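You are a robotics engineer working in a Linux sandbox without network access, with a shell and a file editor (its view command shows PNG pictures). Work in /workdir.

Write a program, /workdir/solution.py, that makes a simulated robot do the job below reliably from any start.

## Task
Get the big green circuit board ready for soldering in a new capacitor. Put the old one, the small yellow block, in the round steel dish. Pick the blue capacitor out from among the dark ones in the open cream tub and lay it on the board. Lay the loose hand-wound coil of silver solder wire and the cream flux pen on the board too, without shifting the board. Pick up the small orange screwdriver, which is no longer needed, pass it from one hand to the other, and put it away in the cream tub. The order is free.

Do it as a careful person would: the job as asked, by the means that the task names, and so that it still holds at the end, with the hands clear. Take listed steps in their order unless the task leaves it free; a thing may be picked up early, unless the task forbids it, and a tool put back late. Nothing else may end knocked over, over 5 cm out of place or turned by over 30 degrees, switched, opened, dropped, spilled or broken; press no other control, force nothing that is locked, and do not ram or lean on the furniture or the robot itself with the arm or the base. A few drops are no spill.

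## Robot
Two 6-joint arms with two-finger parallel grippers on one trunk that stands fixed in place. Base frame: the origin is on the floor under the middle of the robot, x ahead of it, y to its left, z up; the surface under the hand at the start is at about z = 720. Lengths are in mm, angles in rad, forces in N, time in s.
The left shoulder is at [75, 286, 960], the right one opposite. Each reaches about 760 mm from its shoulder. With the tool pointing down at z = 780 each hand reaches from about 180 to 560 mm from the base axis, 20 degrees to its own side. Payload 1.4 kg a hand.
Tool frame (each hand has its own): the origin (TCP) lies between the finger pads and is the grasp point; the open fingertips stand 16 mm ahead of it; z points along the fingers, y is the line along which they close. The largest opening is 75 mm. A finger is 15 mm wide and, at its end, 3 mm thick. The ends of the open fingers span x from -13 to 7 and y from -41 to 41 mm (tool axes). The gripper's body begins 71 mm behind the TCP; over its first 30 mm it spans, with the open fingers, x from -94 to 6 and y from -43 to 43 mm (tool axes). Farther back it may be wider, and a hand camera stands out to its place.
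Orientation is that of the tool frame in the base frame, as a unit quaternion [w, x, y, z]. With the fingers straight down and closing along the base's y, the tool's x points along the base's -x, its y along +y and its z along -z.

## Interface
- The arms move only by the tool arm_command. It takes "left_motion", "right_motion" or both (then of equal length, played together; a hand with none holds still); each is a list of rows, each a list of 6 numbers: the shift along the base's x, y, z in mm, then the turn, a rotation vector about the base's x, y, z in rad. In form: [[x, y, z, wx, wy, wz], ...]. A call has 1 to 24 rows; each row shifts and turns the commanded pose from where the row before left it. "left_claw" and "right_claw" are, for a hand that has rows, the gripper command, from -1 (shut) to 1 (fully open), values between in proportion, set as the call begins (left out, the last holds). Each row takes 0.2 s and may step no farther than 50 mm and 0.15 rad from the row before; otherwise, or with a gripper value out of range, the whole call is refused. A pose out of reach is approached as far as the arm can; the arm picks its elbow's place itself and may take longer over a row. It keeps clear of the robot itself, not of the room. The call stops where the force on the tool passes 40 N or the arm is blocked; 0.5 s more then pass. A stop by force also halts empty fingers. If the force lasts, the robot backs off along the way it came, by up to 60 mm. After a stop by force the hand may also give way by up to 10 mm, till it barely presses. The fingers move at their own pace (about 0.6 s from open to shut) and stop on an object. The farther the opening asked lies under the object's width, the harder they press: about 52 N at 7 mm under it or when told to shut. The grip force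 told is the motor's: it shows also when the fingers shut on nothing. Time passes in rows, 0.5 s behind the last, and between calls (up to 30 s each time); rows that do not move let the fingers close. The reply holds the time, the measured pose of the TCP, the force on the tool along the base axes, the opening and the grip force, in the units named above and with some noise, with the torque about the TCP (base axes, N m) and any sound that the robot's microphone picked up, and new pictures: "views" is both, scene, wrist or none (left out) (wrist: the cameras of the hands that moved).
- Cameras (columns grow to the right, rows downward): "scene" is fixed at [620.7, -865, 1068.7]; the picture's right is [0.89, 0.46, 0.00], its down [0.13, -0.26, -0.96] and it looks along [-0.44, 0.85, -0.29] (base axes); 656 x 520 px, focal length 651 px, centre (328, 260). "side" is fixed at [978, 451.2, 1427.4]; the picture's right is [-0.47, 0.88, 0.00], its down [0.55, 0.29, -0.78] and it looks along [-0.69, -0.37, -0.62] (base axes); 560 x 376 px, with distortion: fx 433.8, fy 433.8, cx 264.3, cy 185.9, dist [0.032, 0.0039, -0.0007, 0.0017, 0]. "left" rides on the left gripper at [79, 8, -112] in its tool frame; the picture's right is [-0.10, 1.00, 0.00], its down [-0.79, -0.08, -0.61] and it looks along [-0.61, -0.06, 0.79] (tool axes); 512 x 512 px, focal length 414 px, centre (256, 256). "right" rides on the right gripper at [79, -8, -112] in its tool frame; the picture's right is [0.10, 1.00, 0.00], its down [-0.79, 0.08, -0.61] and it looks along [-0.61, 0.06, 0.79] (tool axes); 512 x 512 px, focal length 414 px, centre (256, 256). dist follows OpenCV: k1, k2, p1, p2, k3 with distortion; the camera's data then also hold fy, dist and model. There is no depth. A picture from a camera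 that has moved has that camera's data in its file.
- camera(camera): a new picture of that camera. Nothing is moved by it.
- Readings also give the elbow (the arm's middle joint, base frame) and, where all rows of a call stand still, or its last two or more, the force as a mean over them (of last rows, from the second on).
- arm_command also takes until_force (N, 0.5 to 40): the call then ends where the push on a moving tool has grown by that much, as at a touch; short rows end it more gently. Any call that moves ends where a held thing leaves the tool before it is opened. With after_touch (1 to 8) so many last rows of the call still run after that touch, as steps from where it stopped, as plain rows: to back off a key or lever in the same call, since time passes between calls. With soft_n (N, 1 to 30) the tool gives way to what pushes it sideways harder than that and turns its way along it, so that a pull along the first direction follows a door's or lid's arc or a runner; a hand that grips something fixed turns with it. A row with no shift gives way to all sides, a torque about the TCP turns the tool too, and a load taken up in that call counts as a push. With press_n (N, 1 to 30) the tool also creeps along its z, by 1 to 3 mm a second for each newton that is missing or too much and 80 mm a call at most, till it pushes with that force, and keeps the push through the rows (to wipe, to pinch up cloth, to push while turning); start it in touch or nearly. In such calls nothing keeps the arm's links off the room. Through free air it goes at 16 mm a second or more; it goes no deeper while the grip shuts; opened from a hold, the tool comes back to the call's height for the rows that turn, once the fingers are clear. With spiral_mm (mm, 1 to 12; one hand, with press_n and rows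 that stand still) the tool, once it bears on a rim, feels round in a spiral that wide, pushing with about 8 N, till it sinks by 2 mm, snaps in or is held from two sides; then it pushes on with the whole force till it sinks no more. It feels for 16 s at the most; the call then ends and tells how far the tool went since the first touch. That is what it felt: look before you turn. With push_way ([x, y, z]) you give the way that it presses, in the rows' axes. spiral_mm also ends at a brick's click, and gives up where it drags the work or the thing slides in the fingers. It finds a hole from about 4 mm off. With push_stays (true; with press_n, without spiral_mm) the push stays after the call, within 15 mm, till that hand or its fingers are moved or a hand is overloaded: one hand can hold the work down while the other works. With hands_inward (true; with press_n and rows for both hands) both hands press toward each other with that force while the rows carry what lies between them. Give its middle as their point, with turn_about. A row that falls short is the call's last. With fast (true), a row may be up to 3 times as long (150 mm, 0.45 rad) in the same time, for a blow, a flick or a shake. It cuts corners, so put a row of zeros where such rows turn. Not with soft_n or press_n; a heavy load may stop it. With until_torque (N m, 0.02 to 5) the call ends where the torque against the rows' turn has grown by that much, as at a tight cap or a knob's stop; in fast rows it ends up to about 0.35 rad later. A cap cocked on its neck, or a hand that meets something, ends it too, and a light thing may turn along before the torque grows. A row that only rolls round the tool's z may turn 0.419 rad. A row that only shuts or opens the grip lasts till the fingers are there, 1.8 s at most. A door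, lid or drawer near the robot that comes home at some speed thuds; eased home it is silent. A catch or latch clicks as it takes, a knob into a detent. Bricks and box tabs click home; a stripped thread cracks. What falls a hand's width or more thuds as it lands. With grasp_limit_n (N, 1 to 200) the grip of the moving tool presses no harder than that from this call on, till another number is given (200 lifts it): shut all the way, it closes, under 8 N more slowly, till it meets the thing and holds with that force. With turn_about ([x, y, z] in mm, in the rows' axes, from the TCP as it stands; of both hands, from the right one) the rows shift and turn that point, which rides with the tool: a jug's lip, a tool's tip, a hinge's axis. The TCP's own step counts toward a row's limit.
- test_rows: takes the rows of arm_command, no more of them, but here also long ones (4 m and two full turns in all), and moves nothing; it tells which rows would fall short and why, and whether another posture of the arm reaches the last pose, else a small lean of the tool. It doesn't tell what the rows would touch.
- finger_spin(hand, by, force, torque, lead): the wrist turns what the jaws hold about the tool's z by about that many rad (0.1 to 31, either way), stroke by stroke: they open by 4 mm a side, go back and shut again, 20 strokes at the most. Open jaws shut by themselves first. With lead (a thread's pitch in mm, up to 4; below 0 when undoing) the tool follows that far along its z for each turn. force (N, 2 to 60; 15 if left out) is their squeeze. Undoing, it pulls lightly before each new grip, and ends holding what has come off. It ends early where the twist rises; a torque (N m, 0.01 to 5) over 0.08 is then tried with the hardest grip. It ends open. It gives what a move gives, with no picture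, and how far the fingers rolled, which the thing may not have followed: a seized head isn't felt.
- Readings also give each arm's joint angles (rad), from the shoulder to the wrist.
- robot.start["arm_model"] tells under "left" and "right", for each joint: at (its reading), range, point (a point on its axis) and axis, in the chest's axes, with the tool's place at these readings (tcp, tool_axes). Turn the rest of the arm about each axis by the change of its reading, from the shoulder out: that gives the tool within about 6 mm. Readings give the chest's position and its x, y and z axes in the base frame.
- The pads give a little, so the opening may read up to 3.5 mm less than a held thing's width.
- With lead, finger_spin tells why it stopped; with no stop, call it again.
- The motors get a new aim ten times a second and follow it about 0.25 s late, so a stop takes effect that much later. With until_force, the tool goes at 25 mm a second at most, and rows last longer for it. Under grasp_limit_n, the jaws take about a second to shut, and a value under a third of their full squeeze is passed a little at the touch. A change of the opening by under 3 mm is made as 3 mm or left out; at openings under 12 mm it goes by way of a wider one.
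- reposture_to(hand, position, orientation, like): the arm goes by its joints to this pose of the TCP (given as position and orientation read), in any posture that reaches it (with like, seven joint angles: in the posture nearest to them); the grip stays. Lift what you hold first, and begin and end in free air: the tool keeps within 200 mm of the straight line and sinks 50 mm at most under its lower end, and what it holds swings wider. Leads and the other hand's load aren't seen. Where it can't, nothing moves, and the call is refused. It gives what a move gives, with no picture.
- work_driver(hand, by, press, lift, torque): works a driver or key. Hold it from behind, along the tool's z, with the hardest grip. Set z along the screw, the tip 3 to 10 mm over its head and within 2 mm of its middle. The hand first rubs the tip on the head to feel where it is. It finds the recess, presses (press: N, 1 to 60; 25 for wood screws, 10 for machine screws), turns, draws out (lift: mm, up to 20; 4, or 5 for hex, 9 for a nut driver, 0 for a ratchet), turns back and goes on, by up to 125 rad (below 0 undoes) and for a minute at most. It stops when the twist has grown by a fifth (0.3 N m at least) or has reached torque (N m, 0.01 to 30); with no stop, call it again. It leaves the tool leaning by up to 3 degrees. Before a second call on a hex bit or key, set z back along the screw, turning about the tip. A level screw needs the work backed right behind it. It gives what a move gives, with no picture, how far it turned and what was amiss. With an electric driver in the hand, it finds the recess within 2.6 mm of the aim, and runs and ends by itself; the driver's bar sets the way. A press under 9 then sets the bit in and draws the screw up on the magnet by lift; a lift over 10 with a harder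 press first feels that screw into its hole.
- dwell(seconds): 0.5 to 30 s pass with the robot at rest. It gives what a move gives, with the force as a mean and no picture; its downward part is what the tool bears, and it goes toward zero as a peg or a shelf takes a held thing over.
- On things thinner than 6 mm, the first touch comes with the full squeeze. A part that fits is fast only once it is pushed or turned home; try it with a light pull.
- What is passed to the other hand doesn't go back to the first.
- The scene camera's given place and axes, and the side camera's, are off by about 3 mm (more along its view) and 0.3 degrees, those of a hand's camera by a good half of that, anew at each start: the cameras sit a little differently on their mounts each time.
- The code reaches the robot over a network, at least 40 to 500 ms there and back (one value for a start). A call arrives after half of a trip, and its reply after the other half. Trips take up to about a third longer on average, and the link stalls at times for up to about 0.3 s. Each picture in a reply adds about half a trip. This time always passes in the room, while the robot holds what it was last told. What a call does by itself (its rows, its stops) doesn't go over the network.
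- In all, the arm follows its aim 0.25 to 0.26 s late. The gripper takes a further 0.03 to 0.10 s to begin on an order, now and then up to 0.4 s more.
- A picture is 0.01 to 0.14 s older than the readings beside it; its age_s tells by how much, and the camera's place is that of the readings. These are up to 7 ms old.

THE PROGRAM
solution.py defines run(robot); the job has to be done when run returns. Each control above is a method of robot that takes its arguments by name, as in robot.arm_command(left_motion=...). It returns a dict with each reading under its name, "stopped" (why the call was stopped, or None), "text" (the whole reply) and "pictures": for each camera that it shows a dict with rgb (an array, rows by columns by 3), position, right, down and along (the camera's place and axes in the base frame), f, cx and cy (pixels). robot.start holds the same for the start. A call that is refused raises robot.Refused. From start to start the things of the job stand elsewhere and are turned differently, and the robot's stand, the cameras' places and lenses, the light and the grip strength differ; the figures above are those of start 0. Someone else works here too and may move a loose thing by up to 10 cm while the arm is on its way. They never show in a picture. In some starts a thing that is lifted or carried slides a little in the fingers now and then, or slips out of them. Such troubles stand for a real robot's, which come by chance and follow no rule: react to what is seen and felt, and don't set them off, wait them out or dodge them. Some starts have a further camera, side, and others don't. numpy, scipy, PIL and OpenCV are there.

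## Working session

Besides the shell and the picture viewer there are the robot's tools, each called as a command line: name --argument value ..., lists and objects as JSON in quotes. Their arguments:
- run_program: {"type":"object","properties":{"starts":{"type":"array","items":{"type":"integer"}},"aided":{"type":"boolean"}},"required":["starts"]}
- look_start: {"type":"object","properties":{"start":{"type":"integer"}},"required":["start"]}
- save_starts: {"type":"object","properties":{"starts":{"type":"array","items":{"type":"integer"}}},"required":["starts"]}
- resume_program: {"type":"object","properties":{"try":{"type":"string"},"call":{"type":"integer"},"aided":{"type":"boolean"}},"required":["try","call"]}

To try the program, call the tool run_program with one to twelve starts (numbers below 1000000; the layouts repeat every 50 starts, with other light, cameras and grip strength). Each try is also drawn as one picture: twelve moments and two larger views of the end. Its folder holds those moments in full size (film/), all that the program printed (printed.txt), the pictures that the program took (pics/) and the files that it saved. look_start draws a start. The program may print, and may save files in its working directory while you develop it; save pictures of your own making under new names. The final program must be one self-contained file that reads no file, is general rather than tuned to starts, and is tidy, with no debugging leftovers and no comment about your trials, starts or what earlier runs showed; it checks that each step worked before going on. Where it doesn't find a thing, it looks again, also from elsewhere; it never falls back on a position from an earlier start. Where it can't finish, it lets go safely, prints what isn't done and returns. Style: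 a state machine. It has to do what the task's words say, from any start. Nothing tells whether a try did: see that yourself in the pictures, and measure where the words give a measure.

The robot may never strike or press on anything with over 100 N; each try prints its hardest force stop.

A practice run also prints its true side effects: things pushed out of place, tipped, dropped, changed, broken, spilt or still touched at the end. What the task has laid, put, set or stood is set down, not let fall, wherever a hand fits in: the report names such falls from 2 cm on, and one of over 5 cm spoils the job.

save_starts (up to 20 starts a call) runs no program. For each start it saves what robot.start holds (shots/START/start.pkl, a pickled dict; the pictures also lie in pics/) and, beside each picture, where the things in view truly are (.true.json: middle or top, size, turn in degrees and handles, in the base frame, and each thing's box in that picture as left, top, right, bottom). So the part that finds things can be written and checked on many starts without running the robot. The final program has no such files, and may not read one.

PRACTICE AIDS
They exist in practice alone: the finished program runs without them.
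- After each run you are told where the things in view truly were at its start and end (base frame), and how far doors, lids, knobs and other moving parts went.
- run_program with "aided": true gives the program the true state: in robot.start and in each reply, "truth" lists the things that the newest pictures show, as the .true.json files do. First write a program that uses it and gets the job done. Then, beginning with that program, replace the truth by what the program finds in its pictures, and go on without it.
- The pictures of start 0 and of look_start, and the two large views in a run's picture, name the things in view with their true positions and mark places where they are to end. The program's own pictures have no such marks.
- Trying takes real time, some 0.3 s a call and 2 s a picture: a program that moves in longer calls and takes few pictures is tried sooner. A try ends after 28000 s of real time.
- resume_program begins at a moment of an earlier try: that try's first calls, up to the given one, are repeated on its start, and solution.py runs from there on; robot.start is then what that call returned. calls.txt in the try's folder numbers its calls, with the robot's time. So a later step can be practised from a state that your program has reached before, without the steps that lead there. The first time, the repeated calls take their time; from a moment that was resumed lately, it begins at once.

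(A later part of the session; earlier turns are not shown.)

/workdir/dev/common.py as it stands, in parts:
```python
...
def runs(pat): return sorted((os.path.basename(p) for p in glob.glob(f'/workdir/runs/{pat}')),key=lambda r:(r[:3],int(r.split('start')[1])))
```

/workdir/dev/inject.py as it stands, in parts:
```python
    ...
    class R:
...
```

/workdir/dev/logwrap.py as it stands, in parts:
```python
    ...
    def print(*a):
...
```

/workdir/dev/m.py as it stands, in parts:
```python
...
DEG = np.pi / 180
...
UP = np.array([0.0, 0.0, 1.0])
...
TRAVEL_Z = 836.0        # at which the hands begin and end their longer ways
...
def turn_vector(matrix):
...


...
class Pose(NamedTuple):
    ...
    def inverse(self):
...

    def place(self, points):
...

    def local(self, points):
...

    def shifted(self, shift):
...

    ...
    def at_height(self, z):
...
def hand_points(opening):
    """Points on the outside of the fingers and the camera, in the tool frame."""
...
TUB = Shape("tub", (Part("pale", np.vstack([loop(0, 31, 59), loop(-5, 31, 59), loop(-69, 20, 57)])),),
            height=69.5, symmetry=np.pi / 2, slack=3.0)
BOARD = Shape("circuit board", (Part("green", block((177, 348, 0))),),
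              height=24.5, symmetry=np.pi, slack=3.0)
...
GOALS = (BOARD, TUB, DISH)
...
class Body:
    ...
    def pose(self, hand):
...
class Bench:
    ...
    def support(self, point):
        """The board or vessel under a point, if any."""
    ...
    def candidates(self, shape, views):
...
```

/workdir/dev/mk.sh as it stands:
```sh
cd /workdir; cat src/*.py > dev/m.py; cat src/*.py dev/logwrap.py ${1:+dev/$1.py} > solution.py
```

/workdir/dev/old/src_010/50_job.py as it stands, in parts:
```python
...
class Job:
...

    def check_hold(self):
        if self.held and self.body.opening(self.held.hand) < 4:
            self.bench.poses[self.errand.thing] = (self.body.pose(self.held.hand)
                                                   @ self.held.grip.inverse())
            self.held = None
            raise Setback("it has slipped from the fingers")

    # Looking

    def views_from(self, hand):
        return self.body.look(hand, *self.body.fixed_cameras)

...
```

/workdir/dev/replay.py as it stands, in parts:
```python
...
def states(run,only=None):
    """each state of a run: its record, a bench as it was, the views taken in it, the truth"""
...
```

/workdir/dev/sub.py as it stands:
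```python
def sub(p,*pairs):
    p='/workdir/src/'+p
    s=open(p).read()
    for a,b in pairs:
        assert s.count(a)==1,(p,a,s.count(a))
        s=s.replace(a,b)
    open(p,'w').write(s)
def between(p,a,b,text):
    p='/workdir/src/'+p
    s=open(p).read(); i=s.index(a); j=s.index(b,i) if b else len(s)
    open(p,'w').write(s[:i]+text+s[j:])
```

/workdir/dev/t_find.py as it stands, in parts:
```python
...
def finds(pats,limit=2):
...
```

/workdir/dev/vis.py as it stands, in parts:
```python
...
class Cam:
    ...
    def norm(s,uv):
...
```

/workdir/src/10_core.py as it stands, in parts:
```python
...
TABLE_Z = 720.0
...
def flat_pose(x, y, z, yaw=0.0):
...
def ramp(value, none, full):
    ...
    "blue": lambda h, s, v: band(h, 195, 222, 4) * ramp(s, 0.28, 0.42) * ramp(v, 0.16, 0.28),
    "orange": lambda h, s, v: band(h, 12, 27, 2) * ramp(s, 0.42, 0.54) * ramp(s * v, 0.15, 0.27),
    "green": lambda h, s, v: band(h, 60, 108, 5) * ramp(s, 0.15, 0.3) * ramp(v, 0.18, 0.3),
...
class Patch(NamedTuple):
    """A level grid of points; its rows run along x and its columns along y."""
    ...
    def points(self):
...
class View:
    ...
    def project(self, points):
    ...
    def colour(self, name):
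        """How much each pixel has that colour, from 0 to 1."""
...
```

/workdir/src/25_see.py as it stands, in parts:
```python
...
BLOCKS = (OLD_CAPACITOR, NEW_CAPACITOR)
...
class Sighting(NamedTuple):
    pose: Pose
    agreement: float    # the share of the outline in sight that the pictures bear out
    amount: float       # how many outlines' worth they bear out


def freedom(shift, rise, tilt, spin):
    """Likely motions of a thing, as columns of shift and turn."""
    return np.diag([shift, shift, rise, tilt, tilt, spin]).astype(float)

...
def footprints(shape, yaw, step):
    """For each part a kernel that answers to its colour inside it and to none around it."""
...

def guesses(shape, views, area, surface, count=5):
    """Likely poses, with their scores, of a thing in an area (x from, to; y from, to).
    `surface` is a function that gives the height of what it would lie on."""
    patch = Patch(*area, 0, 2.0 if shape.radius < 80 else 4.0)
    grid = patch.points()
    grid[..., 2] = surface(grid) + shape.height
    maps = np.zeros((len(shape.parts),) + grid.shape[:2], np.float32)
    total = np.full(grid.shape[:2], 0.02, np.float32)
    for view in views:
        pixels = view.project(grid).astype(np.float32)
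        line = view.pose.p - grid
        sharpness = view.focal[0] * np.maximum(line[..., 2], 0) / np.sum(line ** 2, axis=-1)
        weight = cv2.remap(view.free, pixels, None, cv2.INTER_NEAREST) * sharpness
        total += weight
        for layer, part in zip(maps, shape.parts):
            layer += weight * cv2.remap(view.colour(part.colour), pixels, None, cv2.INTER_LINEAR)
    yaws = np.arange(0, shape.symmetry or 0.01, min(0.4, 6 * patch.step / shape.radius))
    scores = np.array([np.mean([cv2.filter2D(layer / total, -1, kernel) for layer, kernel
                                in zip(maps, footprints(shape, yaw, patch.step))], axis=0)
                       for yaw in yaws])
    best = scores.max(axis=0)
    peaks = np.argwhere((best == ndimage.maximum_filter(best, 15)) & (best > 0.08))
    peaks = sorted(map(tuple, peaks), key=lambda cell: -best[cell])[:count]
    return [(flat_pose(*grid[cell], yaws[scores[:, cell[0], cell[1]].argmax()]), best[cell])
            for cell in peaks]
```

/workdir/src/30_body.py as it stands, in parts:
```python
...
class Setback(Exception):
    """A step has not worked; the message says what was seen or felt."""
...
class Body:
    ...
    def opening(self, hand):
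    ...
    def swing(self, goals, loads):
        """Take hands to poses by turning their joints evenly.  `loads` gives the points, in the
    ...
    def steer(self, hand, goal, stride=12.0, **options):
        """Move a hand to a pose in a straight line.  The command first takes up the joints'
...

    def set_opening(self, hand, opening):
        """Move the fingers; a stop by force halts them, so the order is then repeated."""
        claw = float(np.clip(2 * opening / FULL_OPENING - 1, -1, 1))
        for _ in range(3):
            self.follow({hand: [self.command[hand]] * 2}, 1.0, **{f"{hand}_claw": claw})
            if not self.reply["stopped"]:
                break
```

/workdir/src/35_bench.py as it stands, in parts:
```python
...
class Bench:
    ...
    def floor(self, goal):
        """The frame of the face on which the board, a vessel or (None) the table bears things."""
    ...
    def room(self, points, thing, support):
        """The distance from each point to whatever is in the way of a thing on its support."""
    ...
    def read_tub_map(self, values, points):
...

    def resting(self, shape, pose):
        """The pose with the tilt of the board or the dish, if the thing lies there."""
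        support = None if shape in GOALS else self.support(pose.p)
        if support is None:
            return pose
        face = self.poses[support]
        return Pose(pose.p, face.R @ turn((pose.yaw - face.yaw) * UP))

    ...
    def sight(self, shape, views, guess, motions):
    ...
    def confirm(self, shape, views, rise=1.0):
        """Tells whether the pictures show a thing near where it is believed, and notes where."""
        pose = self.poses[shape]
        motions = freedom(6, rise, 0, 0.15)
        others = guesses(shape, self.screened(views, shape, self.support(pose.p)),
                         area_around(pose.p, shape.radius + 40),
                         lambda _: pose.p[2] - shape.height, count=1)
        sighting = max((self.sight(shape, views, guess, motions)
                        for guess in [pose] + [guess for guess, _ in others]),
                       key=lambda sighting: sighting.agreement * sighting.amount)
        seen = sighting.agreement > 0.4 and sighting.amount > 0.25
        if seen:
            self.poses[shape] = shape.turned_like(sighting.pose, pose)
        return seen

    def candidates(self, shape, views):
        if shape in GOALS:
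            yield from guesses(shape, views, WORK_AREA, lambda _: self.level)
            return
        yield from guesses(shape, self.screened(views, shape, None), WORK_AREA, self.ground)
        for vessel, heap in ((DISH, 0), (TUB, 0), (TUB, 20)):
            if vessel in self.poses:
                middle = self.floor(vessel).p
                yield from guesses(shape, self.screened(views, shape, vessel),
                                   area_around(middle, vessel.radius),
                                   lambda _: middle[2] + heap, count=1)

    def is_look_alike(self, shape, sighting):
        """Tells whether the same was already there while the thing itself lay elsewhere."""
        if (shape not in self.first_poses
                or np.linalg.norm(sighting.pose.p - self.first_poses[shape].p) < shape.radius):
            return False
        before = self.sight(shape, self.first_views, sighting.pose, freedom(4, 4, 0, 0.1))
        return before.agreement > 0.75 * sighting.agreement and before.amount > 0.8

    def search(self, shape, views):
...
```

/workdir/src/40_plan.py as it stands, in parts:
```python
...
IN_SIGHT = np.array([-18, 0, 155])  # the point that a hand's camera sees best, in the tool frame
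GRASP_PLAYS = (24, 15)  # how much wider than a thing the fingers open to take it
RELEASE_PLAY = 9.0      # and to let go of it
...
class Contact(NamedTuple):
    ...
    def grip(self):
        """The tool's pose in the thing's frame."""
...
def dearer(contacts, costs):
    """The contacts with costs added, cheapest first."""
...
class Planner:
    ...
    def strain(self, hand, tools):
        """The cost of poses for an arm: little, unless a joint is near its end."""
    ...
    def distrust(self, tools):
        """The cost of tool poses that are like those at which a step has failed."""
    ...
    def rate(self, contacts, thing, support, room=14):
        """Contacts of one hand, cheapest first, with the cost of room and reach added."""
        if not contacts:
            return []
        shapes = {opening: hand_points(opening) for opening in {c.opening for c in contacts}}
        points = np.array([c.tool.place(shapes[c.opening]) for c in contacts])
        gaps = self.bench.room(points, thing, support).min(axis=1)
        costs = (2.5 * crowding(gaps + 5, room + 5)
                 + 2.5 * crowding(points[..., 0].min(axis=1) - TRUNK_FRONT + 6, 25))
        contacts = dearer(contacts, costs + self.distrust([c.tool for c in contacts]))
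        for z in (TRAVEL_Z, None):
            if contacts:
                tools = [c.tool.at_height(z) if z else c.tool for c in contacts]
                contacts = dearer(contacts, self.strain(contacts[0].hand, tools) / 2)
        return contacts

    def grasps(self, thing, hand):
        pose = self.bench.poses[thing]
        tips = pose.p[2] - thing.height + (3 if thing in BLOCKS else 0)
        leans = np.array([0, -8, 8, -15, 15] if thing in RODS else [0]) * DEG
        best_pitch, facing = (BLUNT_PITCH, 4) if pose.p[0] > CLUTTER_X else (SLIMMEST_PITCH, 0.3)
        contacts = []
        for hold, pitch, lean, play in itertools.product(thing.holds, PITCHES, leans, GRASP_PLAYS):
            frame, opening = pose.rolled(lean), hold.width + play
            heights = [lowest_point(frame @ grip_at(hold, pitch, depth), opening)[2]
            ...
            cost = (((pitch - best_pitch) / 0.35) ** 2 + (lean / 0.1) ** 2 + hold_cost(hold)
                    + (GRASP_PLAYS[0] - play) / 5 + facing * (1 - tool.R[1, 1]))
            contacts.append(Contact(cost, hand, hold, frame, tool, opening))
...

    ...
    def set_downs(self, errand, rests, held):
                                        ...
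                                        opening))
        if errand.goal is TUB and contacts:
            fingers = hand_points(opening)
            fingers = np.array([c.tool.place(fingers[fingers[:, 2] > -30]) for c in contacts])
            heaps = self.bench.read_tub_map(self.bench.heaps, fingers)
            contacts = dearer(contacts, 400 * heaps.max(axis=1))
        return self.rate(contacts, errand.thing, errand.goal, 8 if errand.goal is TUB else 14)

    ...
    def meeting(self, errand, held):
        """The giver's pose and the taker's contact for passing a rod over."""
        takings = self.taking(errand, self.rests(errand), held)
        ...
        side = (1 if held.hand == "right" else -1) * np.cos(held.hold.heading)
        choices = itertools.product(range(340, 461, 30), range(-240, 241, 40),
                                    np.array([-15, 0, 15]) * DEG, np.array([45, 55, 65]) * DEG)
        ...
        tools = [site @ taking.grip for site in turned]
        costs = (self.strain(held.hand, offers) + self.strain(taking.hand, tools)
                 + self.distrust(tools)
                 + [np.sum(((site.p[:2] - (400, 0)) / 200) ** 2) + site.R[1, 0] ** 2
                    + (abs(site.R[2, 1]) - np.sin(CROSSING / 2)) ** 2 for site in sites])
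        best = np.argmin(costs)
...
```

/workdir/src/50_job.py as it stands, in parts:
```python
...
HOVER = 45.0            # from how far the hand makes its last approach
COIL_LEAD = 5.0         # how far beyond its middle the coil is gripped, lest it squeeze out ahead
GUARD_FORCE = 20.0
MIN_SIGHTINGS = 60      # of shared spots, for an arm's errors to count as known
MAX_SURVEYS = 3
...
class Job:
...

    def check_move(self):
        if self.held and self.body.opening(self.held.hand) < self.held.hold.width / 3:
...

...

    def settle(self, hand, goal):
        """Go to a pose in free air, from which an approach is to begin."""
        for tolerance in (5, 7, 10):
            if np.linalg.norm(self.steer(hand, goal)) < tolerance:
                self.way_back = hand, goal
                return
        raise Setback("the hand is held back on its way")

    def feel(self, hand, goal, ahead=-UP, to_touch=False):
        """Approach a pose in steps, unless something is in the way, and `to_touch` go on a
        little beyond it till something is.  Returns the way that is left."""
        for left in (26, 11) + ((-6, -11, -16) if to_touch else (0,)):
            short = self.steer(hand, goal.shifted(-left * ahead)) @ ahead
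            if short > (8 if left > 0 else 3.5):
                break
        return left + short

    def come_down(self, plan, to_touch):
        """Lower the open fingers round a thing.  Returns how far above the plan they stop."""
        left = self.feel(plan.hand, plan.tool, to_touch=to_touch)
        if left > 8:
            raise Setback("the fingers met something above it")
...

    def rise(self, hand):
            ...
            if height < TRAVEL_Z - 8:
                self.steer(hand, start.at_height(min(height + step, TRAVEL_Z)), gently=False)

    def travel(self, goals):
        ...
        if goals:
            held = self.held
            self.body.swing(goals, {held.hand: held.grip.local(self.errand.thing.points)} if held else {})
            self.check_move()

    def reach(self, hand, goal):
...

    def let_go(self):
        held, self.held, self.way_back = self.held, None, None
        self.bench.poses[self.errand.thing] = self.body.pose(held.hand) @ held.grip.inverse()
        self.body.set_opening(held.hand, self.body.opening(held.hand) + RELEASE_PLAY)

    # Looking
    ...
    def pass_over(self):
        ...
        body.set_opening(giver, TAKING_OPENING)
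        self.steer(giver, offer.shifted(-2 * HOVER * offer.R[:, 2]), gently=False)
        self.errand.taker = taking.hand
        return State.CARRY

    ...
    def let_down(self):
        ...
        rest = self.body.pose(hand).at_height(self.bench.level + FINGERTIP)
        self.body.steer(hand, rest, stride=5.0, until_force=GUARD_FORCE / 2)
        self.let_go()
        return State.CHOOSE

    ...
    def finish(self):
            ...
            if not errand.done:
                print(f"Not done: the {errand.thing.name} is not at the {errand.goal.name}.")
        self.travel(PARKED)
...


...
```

View /workdir/dev/a.png

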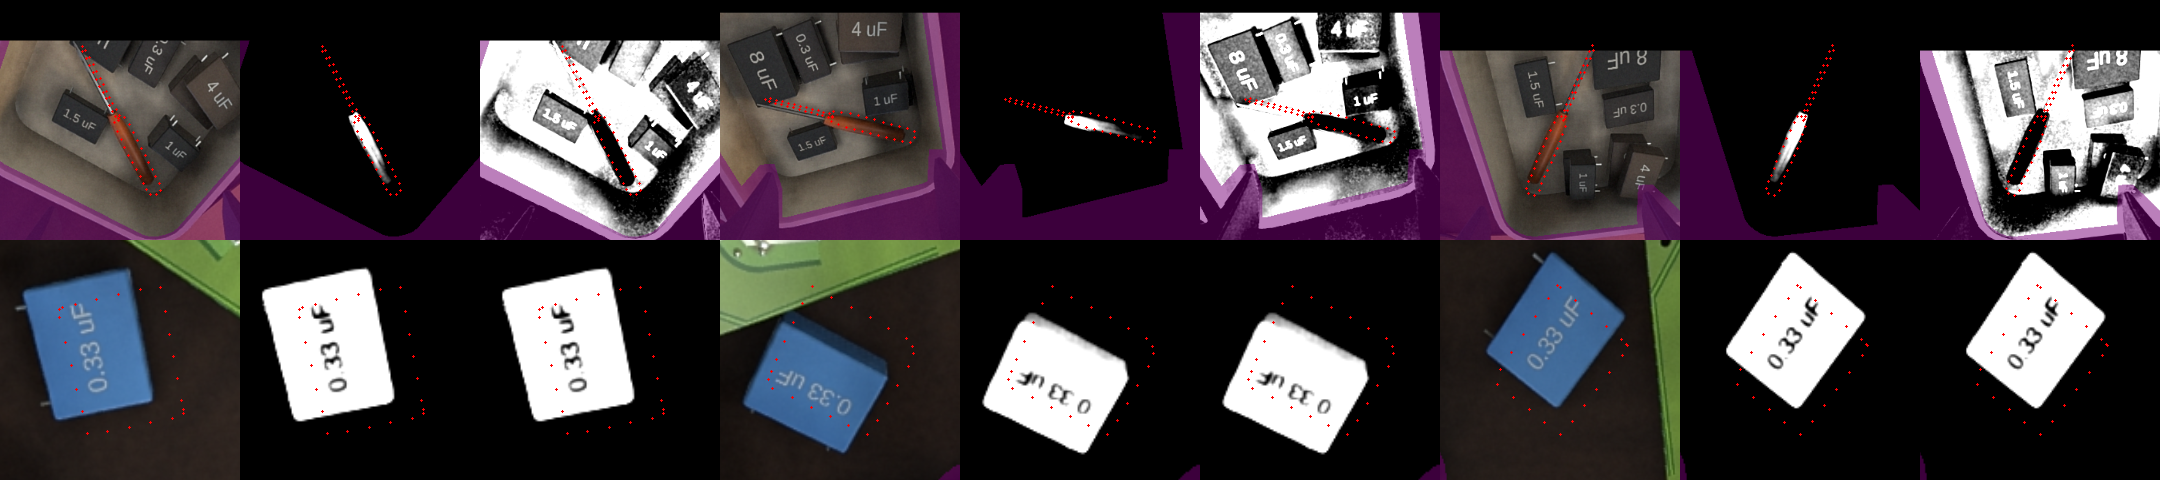

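```bash
cd /workdir/dev && cat > t_x.py <<'E'
from t_find import *
for run in runs('015*'):
    S=states(run,()); last={}
    for s in S:
        for g in GOALS:
            P=s.bench.poses.get(g)
            if P and g in last and np.linalg.norm(P.p-last[g].p)>0.1: print(run,s.call,s.name,g.name,(P.p-last[g].p).round(1),turn_vector(P.R@last[g].R.T)/DEG)
            if P: last[g]=P
for s,B,near,T,aim in finds(['015_start20']):
    if s.call==303:
        print(B.poses[BOARD],B.level)
        for g,sc in B.candidates(s.thing,near): print(g.p,g.yaw/DEG,sc,B.support(g.p) and B.support(g.p).name)
E
python t_x.py; python tr.py 015_start10 117 170 | grep -E "==|!!|T\(" | awk '{print $1,$2,$(NF-4),$(NF-3),$(NF-2),$(NF-1),$NF}' | sed -n '2,8p;50,62p'
```

```text
Pose(p=array([253. , 330.5, 747.3]), R=array([[ 1. , -0.1,  0. ],
       [ 0.1,  1. ,  0.1],
       [-0. , -0.1,  1. ]])) 721.5667421998642
[222.  120.  777.7] 45.83662361046586 0.62784934 None
== carry == carry blue capacitor None
118 l -1) w35.0 T(362 101 838)
119 l 0) w44.2 T(361 101 798)
120 l 0) w0.0 T(361 101 798)
!! blue has slipped from the fingers
== recover blue capacitor (372 345 766)
== choose == choose blue capacitor None
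153 l 1) w74.5 T(361 101 798)
153 r 2) w74.6 T(361 101 798)
154 cam T(361 101 798) -18 t0
155 cam T(361 101 798) -18 t0
156 l -4) w74.5 T(361 101 798)
156 r -1) w74.6 T(361 101 798)
157 cam T(361 101 798) -18 t0
158 cam T(361 101 798) -18 t0
159 l 1) w74.5 T(361 101 798)
159 r 0) w74.6 T(361 101 798)
160 cam T(361 101 798) -18 t0
161 cam T(361 101 798) -18 t0
162 l 1) w74.5 T(361 101 798)
```

```bash
cd /workdir/dev && python - <<'E'
from sub import *
between('25_see.py','def guesses(',None,'''def guesses(shape, views, area, surface, count=5):
    """Likely poses, with their scores, of a thing in an area (x from, to; y from, to).
    `surface` is a function that gives the height of what it would lie on."""
    patch = Patch(*area, TABLE_Z, 2.0 if shape.radius < 80 else 4.0)
    grid = patch.points()
    grid[..., 2] = surface(grid) + shape.height
    maps = np.zeros((len(shape.parts),) + grid.shape[:2], np.float32)
    total = np.full(grid.shape[:2], 0.02, np.float32)
    for view in views:
        pixels = view.project(grid).astype(np.float32)
        line = view.pose.p - grid
        sharpness = view.focal[0] * np.maximum(line[..., 2], 0) / np.sum(line ** 2, axis=-1)
        weight = cv2.remap(view.free, pixels, None, cv2.INTER_NEAREST) * sharpness
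        total += weight
        for layer, part in zip(maps, shape.parts):
            layer += weight * cv2.remap(view.colour(part.colour), pixels, None, cv2.INTER_LINEAR)
    yaws = np.arange(0, shape.symmetry or 0.01, min(0.4, 6 * patch.step / shape.radius))
    scores = np.array([np.average([cv2.filter2D(layer / total, -1, kernel) for layer, kernel
                                   in zip(maps, footprints(shape, yaw, patch.step))],
                                  weights=[part.probes for part in shape.parts], axis=0)
                       for yaw in yaws])
    best = scores.max(axis=0)
    peaks = np.argwhere((best == ndimage.maximum_filter(best, 15)) & (best > 0.08))
    peaks = sorted(map(tuple, peaks), key=lambda cell: -best[cell])[:count]
    return [(flat_pose(*grid[cell], yaws[scores[:, cell[0], cell[1]].argmax()] + twist), best[cell])
            for cell in peaks for twist in ((0, np.pi / 2) if shape in BLOCKS else (0,))]


''')
sub('10_core.py',('ramp(s, 0.42, 0.54) * ramp(s * v, 0.15, 0.27)','ramp(s, 0.42, 0.54) * ramp(s * s * v, 0.08, 0.15)'))
sub('35_bench.py',
('''        sighting = max((self.sight(shape, views, guess, motions)
                        for guess in [pose] + [guess for guess, _ in others]),
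                       key=lambda sighting: sighting.agreement * sighting.amount)
''','''        sighting = self.sight(shape, views, pose, motions)
        rival = max([sighting] + [self.sight(shape, views, guess, motions) for guess, _ in others],
                    key=lambda rival: rival.strength)
        if rival.strength > 1.5 * sighting.strength:
            sighting = rival
'''),
('lambda _: middle[2] + heap, count=1)','lambda _: middle[2] + heap, count=2)'),
('''        if (shape not in self.first_poses
                or np.linalg.norm(sighting.pose.p - self.first_poses[shape].p) < shape.radius):
            return False
        before = self.sight(shape, self.first_views, sighting.pose, freedom(4, 4, 0, 0.1))
        return before.agreement > 0.75 * sighting.agreement and before.amount > 0.8
''','''        if shape not in self.first_poses:
            return False
        before = self.sight(shape, self.first_views, sighting.pose, freedom(4, 4, 0, 0.1))
        return (before.agreement > 0.75 * sighting.agreement and before.amount > 0.8
                and np.linalg.norm(before.pose.p - self.first_poses[shape].p) > 2 * shape.radius)
'''))
sub('25_see.py',('''    amount: float       # how many outlines' worth they bear out
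''','''    amount: float       # how many outlines' worth they bear out

    @property
    def strength(self):
        return self.agreement * self.amount
'''))
E
cat t_s.py | head -30; python t_s.py '014*' > o1.txt 2>&1; sh mk.sh inject; python t_s.py '014*' > o2.txt 2>&1 & python t_find.py '015*' | paste - - ; wait; paste -d'\n' o1.txt o2.txt | cut -c1-200
```

```text
# survey: errors against truth (less the mean offset) and the margin over the best wrong candidate
from replay import *
from t_see import truth
for run in sum((runs(p) for p in sys.argv[1:]),[]):
    b,V,t=surveyed(run,None); V=V[:14+len(b.fixed_cameras)+2]; B=Bench(); B.first_views=V; ok=B.take_stock(); out=[]
    off=np.median([B.poses[sh].p-truth(sh,t).p for sh in B.poses],axis=0)
    for sh in N:
        T=truth(sh,t); best=[0,0]; ag=0
        for g,score in B.candidates(sh,V):
            s=B.sight(sh,V,g,freedom(20,15 if sh not in GOALS and B.support(g.p) is TUB else 4,0.1*(sh in(BOARD,DISH)),.5))
            wrong=int(np.linalg.norm(s.pose.p-off-T.p)>15)
            if s.agreement>.4 and s.amount>.6 and score*s.agreement>best[wrong]:
                best[wrong]=score*s.agreement
                if not wrong: ag=s.agreement
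        out.append('%s %2.0f a%2.0f %2.0f/%-2.0f'%(sh.name[:3],np.linalg.norm(B.poses[sh].p-off-T.p) if sh in B.poses else -1,100*ag,100*best[0],100*best[1]))
    print('%3s'%run[9:],'|'.join(out),flush=True)
15:10 36 yell n3 [-7 -1 -1] 1 tilt 0 | [ 0 1 -1]	15:10 120 blue n3 [-1 4 -1] 89 tilt 0
15:10 131 blue n3 NONE	15:10 199 flux n3 [-7 0 -1] 0 tilt 0 | [ 3 -1 -1]
15:10 224 flux n3 [-6 0 -5] -1 tilt 0 | [-1 -3 -1]	15:10 289 scre n3 [-6 0 0] 2 tilt 0
15:10 322 scre n3 [-5 0 0] 1 tilt 0	15:11 35 yell n3 [-4 -4 3] -0 tilt 0 | [-2 -4 -1]
15:11 116 blue n3 [-3 -4 0] -1 tilt 0 | [ 1 -1 -3]	15:11 176 flux n3 [-2 -3 -6] 1 tilt 0 | [ 4 -2 1]
15:11 227 scre n3 [-4 -4 0] 0 tilt 0 | [1 2 0]	15:12 35 yell n3 [-9 -2 6] -0 tilt 0 | [-2 -2 -1]
15:12 116 blue n3 [-7 2 0] -4 tilt 0 | [ 1 7 -1]	15:12 132 blue n3 [-7 -2 2] -4 tilt 0 | [-1 -8 1]
15:12 305 flux n3 [-9 -2 2] 1 tilt 0 | [-1 -2 0]	15:12 370 scre n3 [-7 0 4] -0 tilt 0 | [-1 0 -1]
15:12 394 scre n3 [-9 1 4] -0 tilt 0	15:14 35 yell n3 [-7 0 4] -0 tilt 0 | [-1 -2 -2]
15:14 90 coil n3 [-1 3 7] 0 tilt 5 | [-8 -1 0]	15:14 144 blue n3 [-6 1 2] 0 tilt 0 | [ 0 -3 -2]
15:14 200 flux n3 [-6 0 2] -1 tilt 0 | [-1 -1 0]	15:14 247 scre n3 [-6 0 6] -1 tilt 0 | [-5 0 -1]
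15:19 93 blue n3 [ 2 -1 -1] -0 tilt 5 | [ 4 0 -2]	15:19 139 flux n3 [ 0 -2 1] -1 tilt 0 | [1 0 0]
15:19 164 flux n3 [ 0 -2 1] -1 tilt 0 | [1 0 0]	15:19 226 scre n3 [32 44 5] 180 tilt 0 | [ 0 -1 -1]
15:19 250 scre n3 [34 44 1] 179 tilt 0 | [ 1 -2 0]	15:20 37 yell n3 [-7 -3 4] 1 tilt 0
15:20 66 yell n3 [-7 -3 3] 1 tilt 0	15:20 236 coil n3 [-13 1 11] 0 tilt 0 | [-9 -1 2]
15:20 291 blue n3 [-10 -2 5] -1 tilt 0	15:20 303 blue n3 [-12 -2 7] -0 tilt 0 | [ 1 -3 -1]
15:20 319 blue n3 [-11 -2 6] -0 tilt 0 | [ 0 -3 -1]	15:20 391 flux n3 [-8 -1 2] 1 tilt 0 | [ 2 1 -1]
15:20 440 scre n3 [-10 -3 6] -1 tilt 0 | [ 4 -3 -1]	
 13 yel  1 a98 89/0 |blu  1 a86 67/0 |coi  3 a86 62/14|flu  0 a84 66/0 |scr  2 a96 64/26|ste  1 a94 79/0 |tub  0 a90 45/0 |cir  7 a81 54/0 
 13 yel  1 a98 89/0 |blu  1 a86 67/0 |coi  3 a86 62/14|flu  0 a84 65/0 |scr  2 a96 70/41|ste  1 a94 79/0 |tub  0 a90 45/0 |cir  7 a81 54/0 
 24 yel  2 a87 73/0 |blu  4 a76 59/0 |coi  4 a81 41/0 |flu  1 a70 45/11|scr  1 a78 47/25|ste  3 a79 53/0 |tub  2 a75 40/0 |cir  0 a76 49/0 
 24 yel  2 a87 73/0 |blu  4 a76 59/0 |coi  4 a81 41/0 |flu  1 a70 46/14|scr  1 a78 55/36|ste  3 a79 53/0 |tub  2 a75 40/0 |cir  0 a76 49/0 
 26 yel  4 a95 80/0 |blu  2 a94 76/0 |coi  4 a86 51/0 |flu  3 a70 55/0 |scr  2 a87 74/27|ste  3 a79 61/0 |tub  3 a89 46/0 |cir  5 a82 54/0 
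 26 yel  4 a95 80/0 |blu  2 a94 76/0 |coi  4 a86 51/0 |flu  3 a70 56/17|scr  1 a88 74/40|ste  3 a79 61/0 |tub  4 a89 46/0 |cir  5 a82 54/0 
 58 yel  2 a89 72/0 |blu  1 a87 68/0 |coi  1 a84 59/23|flu  2 a66 35/0 |scr  3 a78 51/15|ste  2 a91 72/0 |tub  2 a88 50/0 |cir  2 a81 53/0 
 58 yel  2 a89 72/0 |blu  1 a87 68/0 |coi  1 a84 59/23|flu  2 a66 36/0 |scr  3 a79 52/26|ste  2 a91 72/0 |tub  2 a88 50/0 |cir  2 a81 53/0 
 60 yel  1 a93 81/0 |blu  2 a85 68/0 |coi  5 a85 58/16|flu  1 a71 56/0 |scr  3 a83 55/21|ste  1 a88 72/0 |tub  1 a91 53/0 |cir  5 a77 53/8 
 60 yel  1 a93 81/0 |blu  2 a85 68/0 |coi  5 a85 58/16|flu  1 a71 57/0 |scr  2 a83 57/32|ste  1 a88 72/0 |tub  1 a91 53/0 |cir  5 a77 53/8 
 61 yel  1 a94 79/0 |blu  1 a90 70/19|coi  3 a88 56/18|flu  1 a81 67/0 |scr  1 a96 69/32|ste  2 a97 71/0 |tub  1 a91 50/0 |cir  3 a79 46/4 
 61 yel  1 a94 78/0 |blu  1 a90 70/21|coi  3 a88 56/18|flu  1 a81 66/0 |scr  1 a96 73/44|ste  2 a97 71/0 |tub  1 a91 50/0 |cir  3 a79 46/4 
 64 yel  1 a98 89/0 |blu  1 a86 67/0 |coi  3 a77 47/15|flu  2 a82 60/0 |scr  1 a80 55/19|ste  2 a85 65/0 |tub  1 a90 52/0 |cir  2 a76 49/0 
 64 yel  1 a98 89/0 |blu  1 a86 67/0 |coi  3 a78 47/14|flu  2 a82 58/0 |scr  1 a82 58/32|ste  2 a86 66/0 |tub  1 a90 52/0 |cir  2 a76 49/0 
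 65 yel  1 a94 80/0 |blu  2 a80 63/0 |coi  4 a91 57/0 |flu  0 a77 61/0 |scr  4 a85 49/29|ste  1 a77 56/0 |tub  1 a92 60/0 |cir  7 a79 52/0 
 65 yel  1 a94 80/0 |blu  2 a80 63/0 |coi  4 a91 57/0 |flu  0 a77 61/0 |scr  3 a87 56/44|ste  1 a77 56/0 |tub  1 a92 60/0 |cir  7 a79 52/0 
 66 yel  1 a95 81/0 |blu  2 a79 59/0 |coi  3 a85 51/19|flu  1 a79 59/0 |scr  1 a90 74/29|ste  1 a84 59/0 |tub  1 a89 55/0 |cir  9 a80 55/0 
 66 yel  1 a95 81/0 |blu  2 a79 59/0 |coi  3 a85 51/19|flu  1 a79 58/15|scr  1 a91 77/43|ste  1 a84 59/0 |tub  1 a89 55/0 |cir  9 a80 55/0 
 67 yel  1 a95 84/0 |blu  3 a82 64/0 |coi  6 a88 58/14|flu  2 a78 64/0 |scr  1 a93 71/33|ste  1 a94 76/0 |tub  1 a88 43/0 |cir  5 a80 54/7 
 67 yel  1 a95 84/0 |blu  3 a82 64/0 |coi  6 a88 58/12|flu  2 a78 63/0 |scr  2 a94 78/49|ste  1 a94 76/0 |tub  1 a88 43/0 |cir  5 a80 54/7 
```

```bash
cd /workdir/dev && python - <<'E'
from sub import *
sub('25_see.py',('''    scores = np.array([np.average([cv2.filter2D(layer / total, -1, kernel) for layer, kernel
                                   in zip(maps, footprints(shape, yaw, patch.step))],
                                  weights=[part.probes for part in shape.parts], axis=0)
''','''    scores = np.array([np.mean([cv2.filter2D(layer, -1, kernel) for layer, kernel
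                                in zip(maps, footprints(shape, yaw, patch.step))], axis=0)
'''),
('''    total = np.full(grid.shape[:2], 0.02, np.float32)
''','''    doubt = 0.02    # the weight of the average, which fills in what no view shows
    total = np.full(grid.shape[:2], doubt, np.float32)
'''),
('''    yaws = np.arange(0, shape.symmetry''','''    maps = [(layer + doubt * float(layer.sum() / total.sum())) / total for layer in maps]
    yaws = np.arange(0, shape.symmetry'''))
E
sh mk.sh inject; python t_s.py '014*' '015*' > o2.txt 2>&1 & python t_find.py '015*' | grep -E "scre|NONE|uncon" | paste - - ; wait; cat o2.txt | cut -c1-200
```

```text
15:10 131 blue n3 NONE	15:10 289 scre n3 [-6 0 0] 2 tilt 0
15:10 322 scre n3 [-5 0 0] 1 tilt 0	15:11 227 scre n3 [-4 -4 0] 0 tilt 0 | [1 2 0]
15:12 370 scre n3 [-7 0 4] 0 tilt 0 | [-1 0 -1]	15:12 394 scre n3 [-9 1 4] -0 tilt 0
15:14 247 scre n3 [-6 0 6] -1 tilt 0 | [-6 0 -1]	15:19 226 scre n3 [-1 -4 4] -0 tilt 0 | [ 2 1 -1]
15:19 250 scre n3 [ 1 -1 1] -1 tilt 0 | [-1 -2 0]	15:20 440 scre n3 [-10 -3 6] -1 tilt 0 | [ 4 -3 -1]
 13 yel  1 a98 89/0 |blu  1 a86 67/0 |coi  3 a86 62/14|flu  0 a84 66/0 |scr  2 a96 66/28|ste  1 a94 79/0 |tub  0 a90 45/0 |cir  7 a81 53/0 
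 24 yel  2 a87 73/0 |blu  4 a76 59/0 |coi  4 a81 41/0 |flu  1 a70 45/11|scr  1 a78 47/25|ste  3 a79 53/0 |tub  2 a75 40/0 |cir  0 a76 49/0 
 26 yel  4 a95 80/0 |blu  2 a94 76/0 |coi  4 a86 51/0 |flu  3 a70 55/0 |scr  1 a88 74/28|ste  3 a79 61/0 |tub  4 a89 46/0 |cir  5 a82 54/4 
 58 yel  2 a89 72/0 |blu  1 a87 68/0 |coi  1 a84 59/23|flu  2 a66 35/0 |scr  3 a79 52/18|ste  2 a91 72/0 |tub  2 a88 50/0 |cir  2 a81 53/0 
 60 yel  1 a93 81/0 |blu  2 a85 68/0 |coi  5 a85 58/16|flu  1 a71 56/0 |scr  2 a83 56/22|ste  1 a88 72/0 |tub  1 a91 53/0 |cir  5 a77 53/8 
 61 yel  1 a94 79/0 |blu  1 a90 70/21|coi  3 a88 56/18|flu  1 a81 67/0 |scr  1 a96 69/31|ste  2 a97 71/0 |tub  1 a91 50/0 |cir  3 a79 46/4 
 64 yel  1 a98 89/0 |blu  1 a86 67/0 |coi  3 a78 47/14|flu  2 a82 60/0 |scr  1 a82 56/22|ste  2 a86 66/0 |tub  1 a90 52/0 |cir  2 a76 49/0 
 65 yel  1 a94 80/0 |blu  2 a80 63/0 |coi  4 a91 57/0 |flu  0 a77 61/0 |scr  3 a88 51/31|ste  1 a77 56/0 |tub  1 a92 60/0 |cir  7 a79 52/0 
 66 yel  1 a95 81/0 |blu  2 a79 59/0 |coi  3 a85 51/21|flu  1 a79 59/0 |scr  1 a91 75/30|ste  1 a84 59/0 |tub  1 a89 55/0 |cir  9 a80 55/0 
 67 yel  1 a95 84/0 |blu  3 a82 64/0 |coi  6 a88 58/12|flu  2 a78 64/0 |scr  2 a94 72/34|ste  1 a94 76/0 |tub  1 a88 43/0 |cir  5 a80 54/6 
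 10 yel  1 a96 82/0 |blu  1 a87 72/0 |coi  4 a85 48/21|flu  0 a74 58/0 |scr  1 a80 54/0 |ste  1 a89 73/0 |tub  1 a89 48/0 |cir  6 a73 50/0 
 11 yel  1 a92 74/0 |blu  3 a90 72/0 |coi  3 a89 50/11|flu  5 a63 37/0 |scr  3 a74 41/19|ste  1 a85 55/0 |tub  1 a91 53/0 |cir  3 a79 49/0 
 12 yel  2 a92 82/0 |blu  2 a82 63/15|coi  4 a85 48/20|flu  1 a78 62/0 |scr  4 a87 60/27|ste  1 a92 78/0 |tub  1 a90 52/0 |cir  2 a76 51/6 
 14 yel  1 a96 85/0 |blu  1 a82 63/0 |coi  2 a82 51/13|flu  1 a80 60/0 |scr  1 a86 59/22|ste  2 a99 74/0 |tub  0 a88 51/0 |cir  2 a77 51/0 
 19 yel  1 a95 83/0 |blu  2 a87 70/0 |coi  4 a85 47/16|flu  1 a78 54/0 |scr  1 a93 71/29|ste  1 a87 64/0 |tub  1 a87 49/0 |cir  6 a75 50/0 
 20 yel  2 a94 82/0 |blu  1 a85 68/0 |coi  7 a79 51/18|flu  1 a78 55/0 |scr  2 a80 51/22|ste  1 a93 76/0 |tub  1 a88 50/0 |cir  7 a80 50/15
```

```bash
cd /workdir/dev && python t_plan.py 0 18 blu,scr > o1.txt & cd /workdir/dev; sleep 5; python - <<'E'
from sub import *
sub('35_bench.py',('''    def resting(self''','''    def snags(self, hands):
        """For hands in the tub, given as points, the cost of meeting what lies there."""
        heights = self.floor(TUB).local(hands)[..., 2]
        clutter = self.read_tub_map(self.clutter, hands) * ramp(heights, 18, 10)
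        heaps = self.read_tub_map(self.heaps, hands) * ramp(heights, 55, 40)
        return 4 * clutter.max(axis=-1) + 400 * heaps.max(axis=-1)

    def resting(self'''))
sub('40_plan.py',
('''        contacts = dearer(contacts, costs + self.distrust''','''        if support is TUB:
            costs += self.bench.snags(points)
        contacts = dearer(contacts, costs + self.distrust'''),
('''        if errand.goal is TUB and contacts:
            fingers = hand_points(opening)
            fingers = np.array([c.tool.place(fingers[fingers[:, 2] > -30]) for c in contacts])
            heaps = self.bench.read_tub_map(self.bench.heaps, fingers)
            contacts = dearer(contacts, 400 * heaps.max(axis=1))
''',''),
('GRASP_PLAYS = (24, 15)  #','GRASP_PLAYS = (24, 15, 9)   #'),
('+ (GRASP_PLAYS[0] - play) / 5 + facing','+ ((GRASP_PLAYS[0] - play) / 6.7) ** 2 + facing'),
('''        """The giver's pose and the taker's contact for passing a rod over."""''','''        """The giver's pose and the taker's contact for passing a rod over, best over bare table."""'''),
('range(-240, 241, 40)','range(-320, 321, 40)'),
('''                 + self.distrust(tools)
                 + [np.sum(((site.p[:2] - (400, 0)) / 200) ** 2)''','''                 + self.distrust(tools)
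                 + 3 * ramp(self.bench.room(below, errand.thing, None), 60, 0)
                 + [np.sum(((site.p[:2] - (400, 0)) / 200) ** 2)'''),
('''        costs = (self.strain(held.hand, offers)''','''        below = np.array([site.at_height(self.bench.level).p for site in sites])
        costs = (self.strain(held.hand, offers)'''))
between('50_job.py','    def check_move(','    def settle(','''    def check_hold(self):
        if self.held and self.body.opening(self.held.hand) < self.held.hold.width / 3:
            self.end_hold()
            raise Setback("it has slipped from the fingers")

    def check_move(self):
        self.check_hold()
        if self.body.reply["stopped"]:
            raise Setback(self.body.reply["stopped"])

''')
between('50_job.py','    def settle(','    def come_down(','''    def settle(self, hand, goal):
        """Go to a pose in free air, from which an approach is to begin."""
        for tolerance in (5, 7, 10):
            lacking = self.body.creep(hand, goal)
            self.check_move()
            if np.linalg.norm(lacking) < tolerance:
                self.way_back = hand, goal
                return
        raise Setback("the hand is held back on its way")

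    def feel(self, hand, goal, ahead=-UP, to_touch=False):
        """Approach a pose in steps, unless something is in the way, and `to_touch` go on a
        little beyond it till something is.  Returns the way that is left."""
        for left in (26, 11) + ((-6, -11, -16) if to_touch else (0,)):
            short = self.body.creep(hand, goal.shifted(-left * ahead)) @ ahead
            self.check_hold()
            if self.body.reply["stopped"] or short > (8 if left > 0 else 3.5):
                break
        return left + short

''')
sub('50_job.py',
('''                self.steer(hand, start.at_height(min(height + step, TRAVEL_Z)), gently=False)
''','''                self.body.steer(hand, start.at_height(min(height + step, TRAVEL_Z)))
                self.check_move()
'''),
('''        self.steer(giver, offer.shifted(-2 * HOVER * offer.R[:, 2]), gently=False)
''','''        body.steer(giver, offer.shifted(-2 * HOVER * offer.R[:, 2]))
        self.check_move()
'''),
('''    def let_go(self):
        held, self.held, self.way_back = self.held, None, None
        self.bench.poses[self.errand.thing] = self.body.pose(held.hand) @ held.grip.inverse()
        self.body.set_opening(held.hand, self.body.opening(held.hand) + RELEASE_PLAY)
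''','''    def end_hold(self):
        """Note that the thing has left the hand, and where."""
        held, self.held = self.held, None
        self.bench.poses[self.errand.thing] = self.body.pose(held.hand) @ held.grip.inverse()

    def let_go(self):
        hand, self.way_back = self.held.hand, None
        self.end_hold()
        self.body.set_opening(hand, self.body.opening(hand) + RELEASE_PLAY)
'''),
('''        self.body.steer(hand, rest, stride=5.0, until_force=GUARD_FORCE / 2)
''','''        self.body.creep(hand, rest, force=10.0)
'''),
('GUARD_FORCE = 20.0\n',''),
('''print(f"Not done: the {errand.thing.name} is not at the {errand.goal.name}.")''','''print(f"Not done: laying the {errand.thing.name} down at the {errand.goal.name}.")'''),
('''            held = self.held
            self.body.swing(goals, {held.hand: held.grip.local(self.errand.thing.points)} if held else {})
''','''            held = self.held
            loads = {held.hand: held.grip.local(self.errand.thing.points)} if held else {}
            self.body.swing(goals, loads)
'''))
sub('30_body.py',('''    def set_opening(''','''    def creep(self, hand, goal, force=20.0):
        """Steer slowly, ready to stop at a push.  Returns the shift that is still lacking."""
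        self.steer(hand, goal, stride=5.0, until_force=force)
        return goal.p - self.pose(hand).p

    def set_opening('''))
E
sh mk.sh inject; python t_plan.py 0 18 blu,scr > o2.txt; wait; paste -d'\n' o1.txt o2.txt
```

```text
0 l2.8[-138 10 0]@0>0.6[ 0 -15 12] | r10.7[18 10 0]@-14 -50>3.3[ 10 -47 15][-108 10 0] H43 R15 W7 13s
0 l6.0[-48 20 0]@0>0.6[ 0 -15 12] | r13.2[18 10 0]@-14 -50>5.9[ 54 -50 17][-88 10 -10] H46 R27 W5 12s
1 r2.2[122 30 0]@0>0.6[ 0 0 12] | r18.4[ 6 10 0]@-14 -50>11.0[-41 -41 15][-63 10 0] H31 R23 W6 11s
1 l10.5[-148 20 0]@0>0.6[ 0 15 12] | r21.0[ 6 10 0]@-14 -50>13.7[-41 -41 15][-63 10 0] H31 R23 W6 11s
2 l4.4[-65 20 0]@0>0.6[ 0 -15 12] | r13.8[40 30 0]@-14 -50>6.2[ 9 -42 16][50 20 0] H43 R19 W6 13s
2 l5.9[-65 20 0]@0>0.6[ 0 -15 12] | r16.8[40 30 0]@-50 -14>9.2[57 14 18][-105 20 -10] H10 R30 W2 13s
3 r2.7[120 30 0]@0>1.1[15 15 12] | r16.4[45 20 0]@-14 -50>9.7[ 3 -45 21][-36 20 -30] H25 R15 W4 12s
3 l4.5[-60 10 0]@0>0.6[ 0 -15 12] | r19.3[45 20 0]@-14 -50>12.6[ -8 -38 18][-46 20 -10] H32 R15 W10 12s
4 l1.6[-21 25 0]@0>0.6[ 0 -15 12] | r15.5[ 49 -10 0]@-14 -50>5.1[ 54 -50 17][-151 10 -10] H46 R27 W5 12s
4 l3.3[-21 20 0]@0>0.6[ 0 -15 12] | r16.3[ 49 -10 0]@-14 -50>5.8[ 54 -50 17][-151 10 -10] H46 R27 W5 12s
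5 r2.5[37 20 0]@0>0.7[ 0 0 12] | r13.0[51 20 0]@-14 -50>5.8[ 10 -47 15][-114 10 0] H43 R15 W7 11s
5 l6.6[-53 20 0]@0>0.6[ 0 15 12] | r14.2[51 20 0]@-14 -50>7.0[ 53 -53 17][-99 10 -10] H45 R36 W5 12s
6 l2.3[64 25 0]@0>0.6[ 0 15 12] | r10.8[-117 20 0]@-14 -50>3.0[ 6 -45 15][-92 10 0] H42 R18 W7 11s
6 l6.7[-26 20 0]@0>0.6[ 0 15 12] | r13.1[-117 20 0]@-14 -50>5.3[ 18 -49 15][-77 10 0] H47 R10 W9 11s
7 l2.6[-36 0 0]@0>0.6[ 0 15 12] | r17.1[-62 0 0]@-50 -14>8.4[ 54 -14 17][ 13 10 -10] H19 R27 W5 12s
7 l8.3[-126 10 0]@0>0.6[ 0 15 12] | r18.6[-62 0 0]@-50 -14>9.9[56 14 17][-162 10 10] H6 R24 W4 12s
8 l2.6[-71 10 0]@0>0.6[ 0 15 12] | r16.2[ 5 10 0]@-50 -14>9.3[ 17 -55 18][-101 20 -10] H51 R84 W3 11s
8 l8.6[-71 20 0]@0>0.6[ 0 15 12] | r17.3[ 5 10 0]@-50 -14>10.4[ 20 -55 18][-101 20 -10] H52 R84 W3 11s
9 l2.4[-69 10 0]@0>0.6[ 0 -15 12] | r16.8[-53 20 0]@-50 -14>10.1[34 6 18][-49 20 10] H8 R23 W6 11s
9 l7.6[-69 20 0]@0>0.6[ 0 -15 12] | r19.2[-53 20 0]@-50 -14>12.5[34 6 18][-49 20 10] H8 R23 W6 11s
10 l2.3[-41 10 0]@0>0.6[ 0 -15 12] | r17.3[-5 20 0]@-50 -14>10.2[ 53 -11 17][-162 10 10] H32 R13 W6 11s
10 l6.3[-41 20 0]@0>0.6[ 0 -15 12] | r18.0[-5 20 0]@-50 -14>11.4[55 14 16][ 3 20 0] H15 R33 W-0 11s
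11 l1.8[-54 25 0]@0>0.6[ 0 15 12] | r18.1[-69 30 0]@-50 -14>8.4[56 14 17][ 0 10 10] H6 R24 W4 12s
11 l7.5[-54 20 0]@0>0.6[ 0 15 12] | r18.4[-69 30 0]@-50 -14>8.7[56 14 17][ 0 10 10] H6 R24 W4 12s
12 l1.7[-38 25 0]@0>0.6[ 0 15 12] | r10.8[42 20 0]@-14 -50>4.1[ 7 -47 18][-8 20 10] H39 R12 W8 11s
12 l7.2[-128 20 0]@0>0.6[ 0 15 12] | r13.2[42 20 0]@-14 -50>6.5[ 54 -50 18][12 20 10] H51 R27 W5 11s
13 l1.7[-51 25 0]@0>0.6[ 0 -15 12] | r13.7[58 20 0]@-14 -50>7.0[ 5 -37 18][-31 20 -10] H45 R19 W5 12s
13 l7.2[-141 20 0]@0>0.6[ 0 -15 12] | r17.2[58 20 0]@-14 -50>10.4[ 9 -39 18][-26 20 -10] H47 R18 W5 12s
14 l1.7[-40 25 0]@0>0.6[ 0 15 12] | r15.4[-16 30 0]@-50 -14>8.1[56 14 17][14 10 10] H6 R24 W4 12s
14 l6.6[-40 20 0]@0>0.6[ 0 15 12] | r15.7[-16 30 0]@-50 -14>8.4[56 14 17][14 10 10] H6 R24 W4 11s
15 l2.2[-141 25 0]@0>0.6[ 0 -15 12] | r16.6[-101 20 0]@-14 -50>8.9[-14 -32 17][-132 10 10] H25 R13 W9 13s
15 l4.3[-141 20 0]@0>0.6[ 0 -15 12] | r18.7[79 20 0]@-50 -14>11.4[53 14 17][-87 10 10] H5 R21 W7 16s
16 l2.3[-144 25 0]@0>0.6[ 0 -15 12] | r11.2[-44 20 0]@-14 -50>4.0[ 9 -45 15][60 10 0] H41 R20 W7 14s
16 l3.7[-144 20 0]@0>0.6[ 0 -15 12] | r14.7[-44 20 0]@-14 -50>7.5[ 13 -47 15][65 10 0] H43 R18 W7 11s
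17 l1.7[-44 25 0]@0>0.6[ 0 15 12] | r13.1[-97 20 0]@-14 -50>6.2[ 9 -45 18][-20 20 10] H37 R20 W9 14s
17 r9.6[46 20 0]@0>1.6[-15 -15 12] | r14.7[-97 20 0]@-14 -50>7.8[ 56 -53 18][ 0 20 10] H52 R39 W2 13s
```

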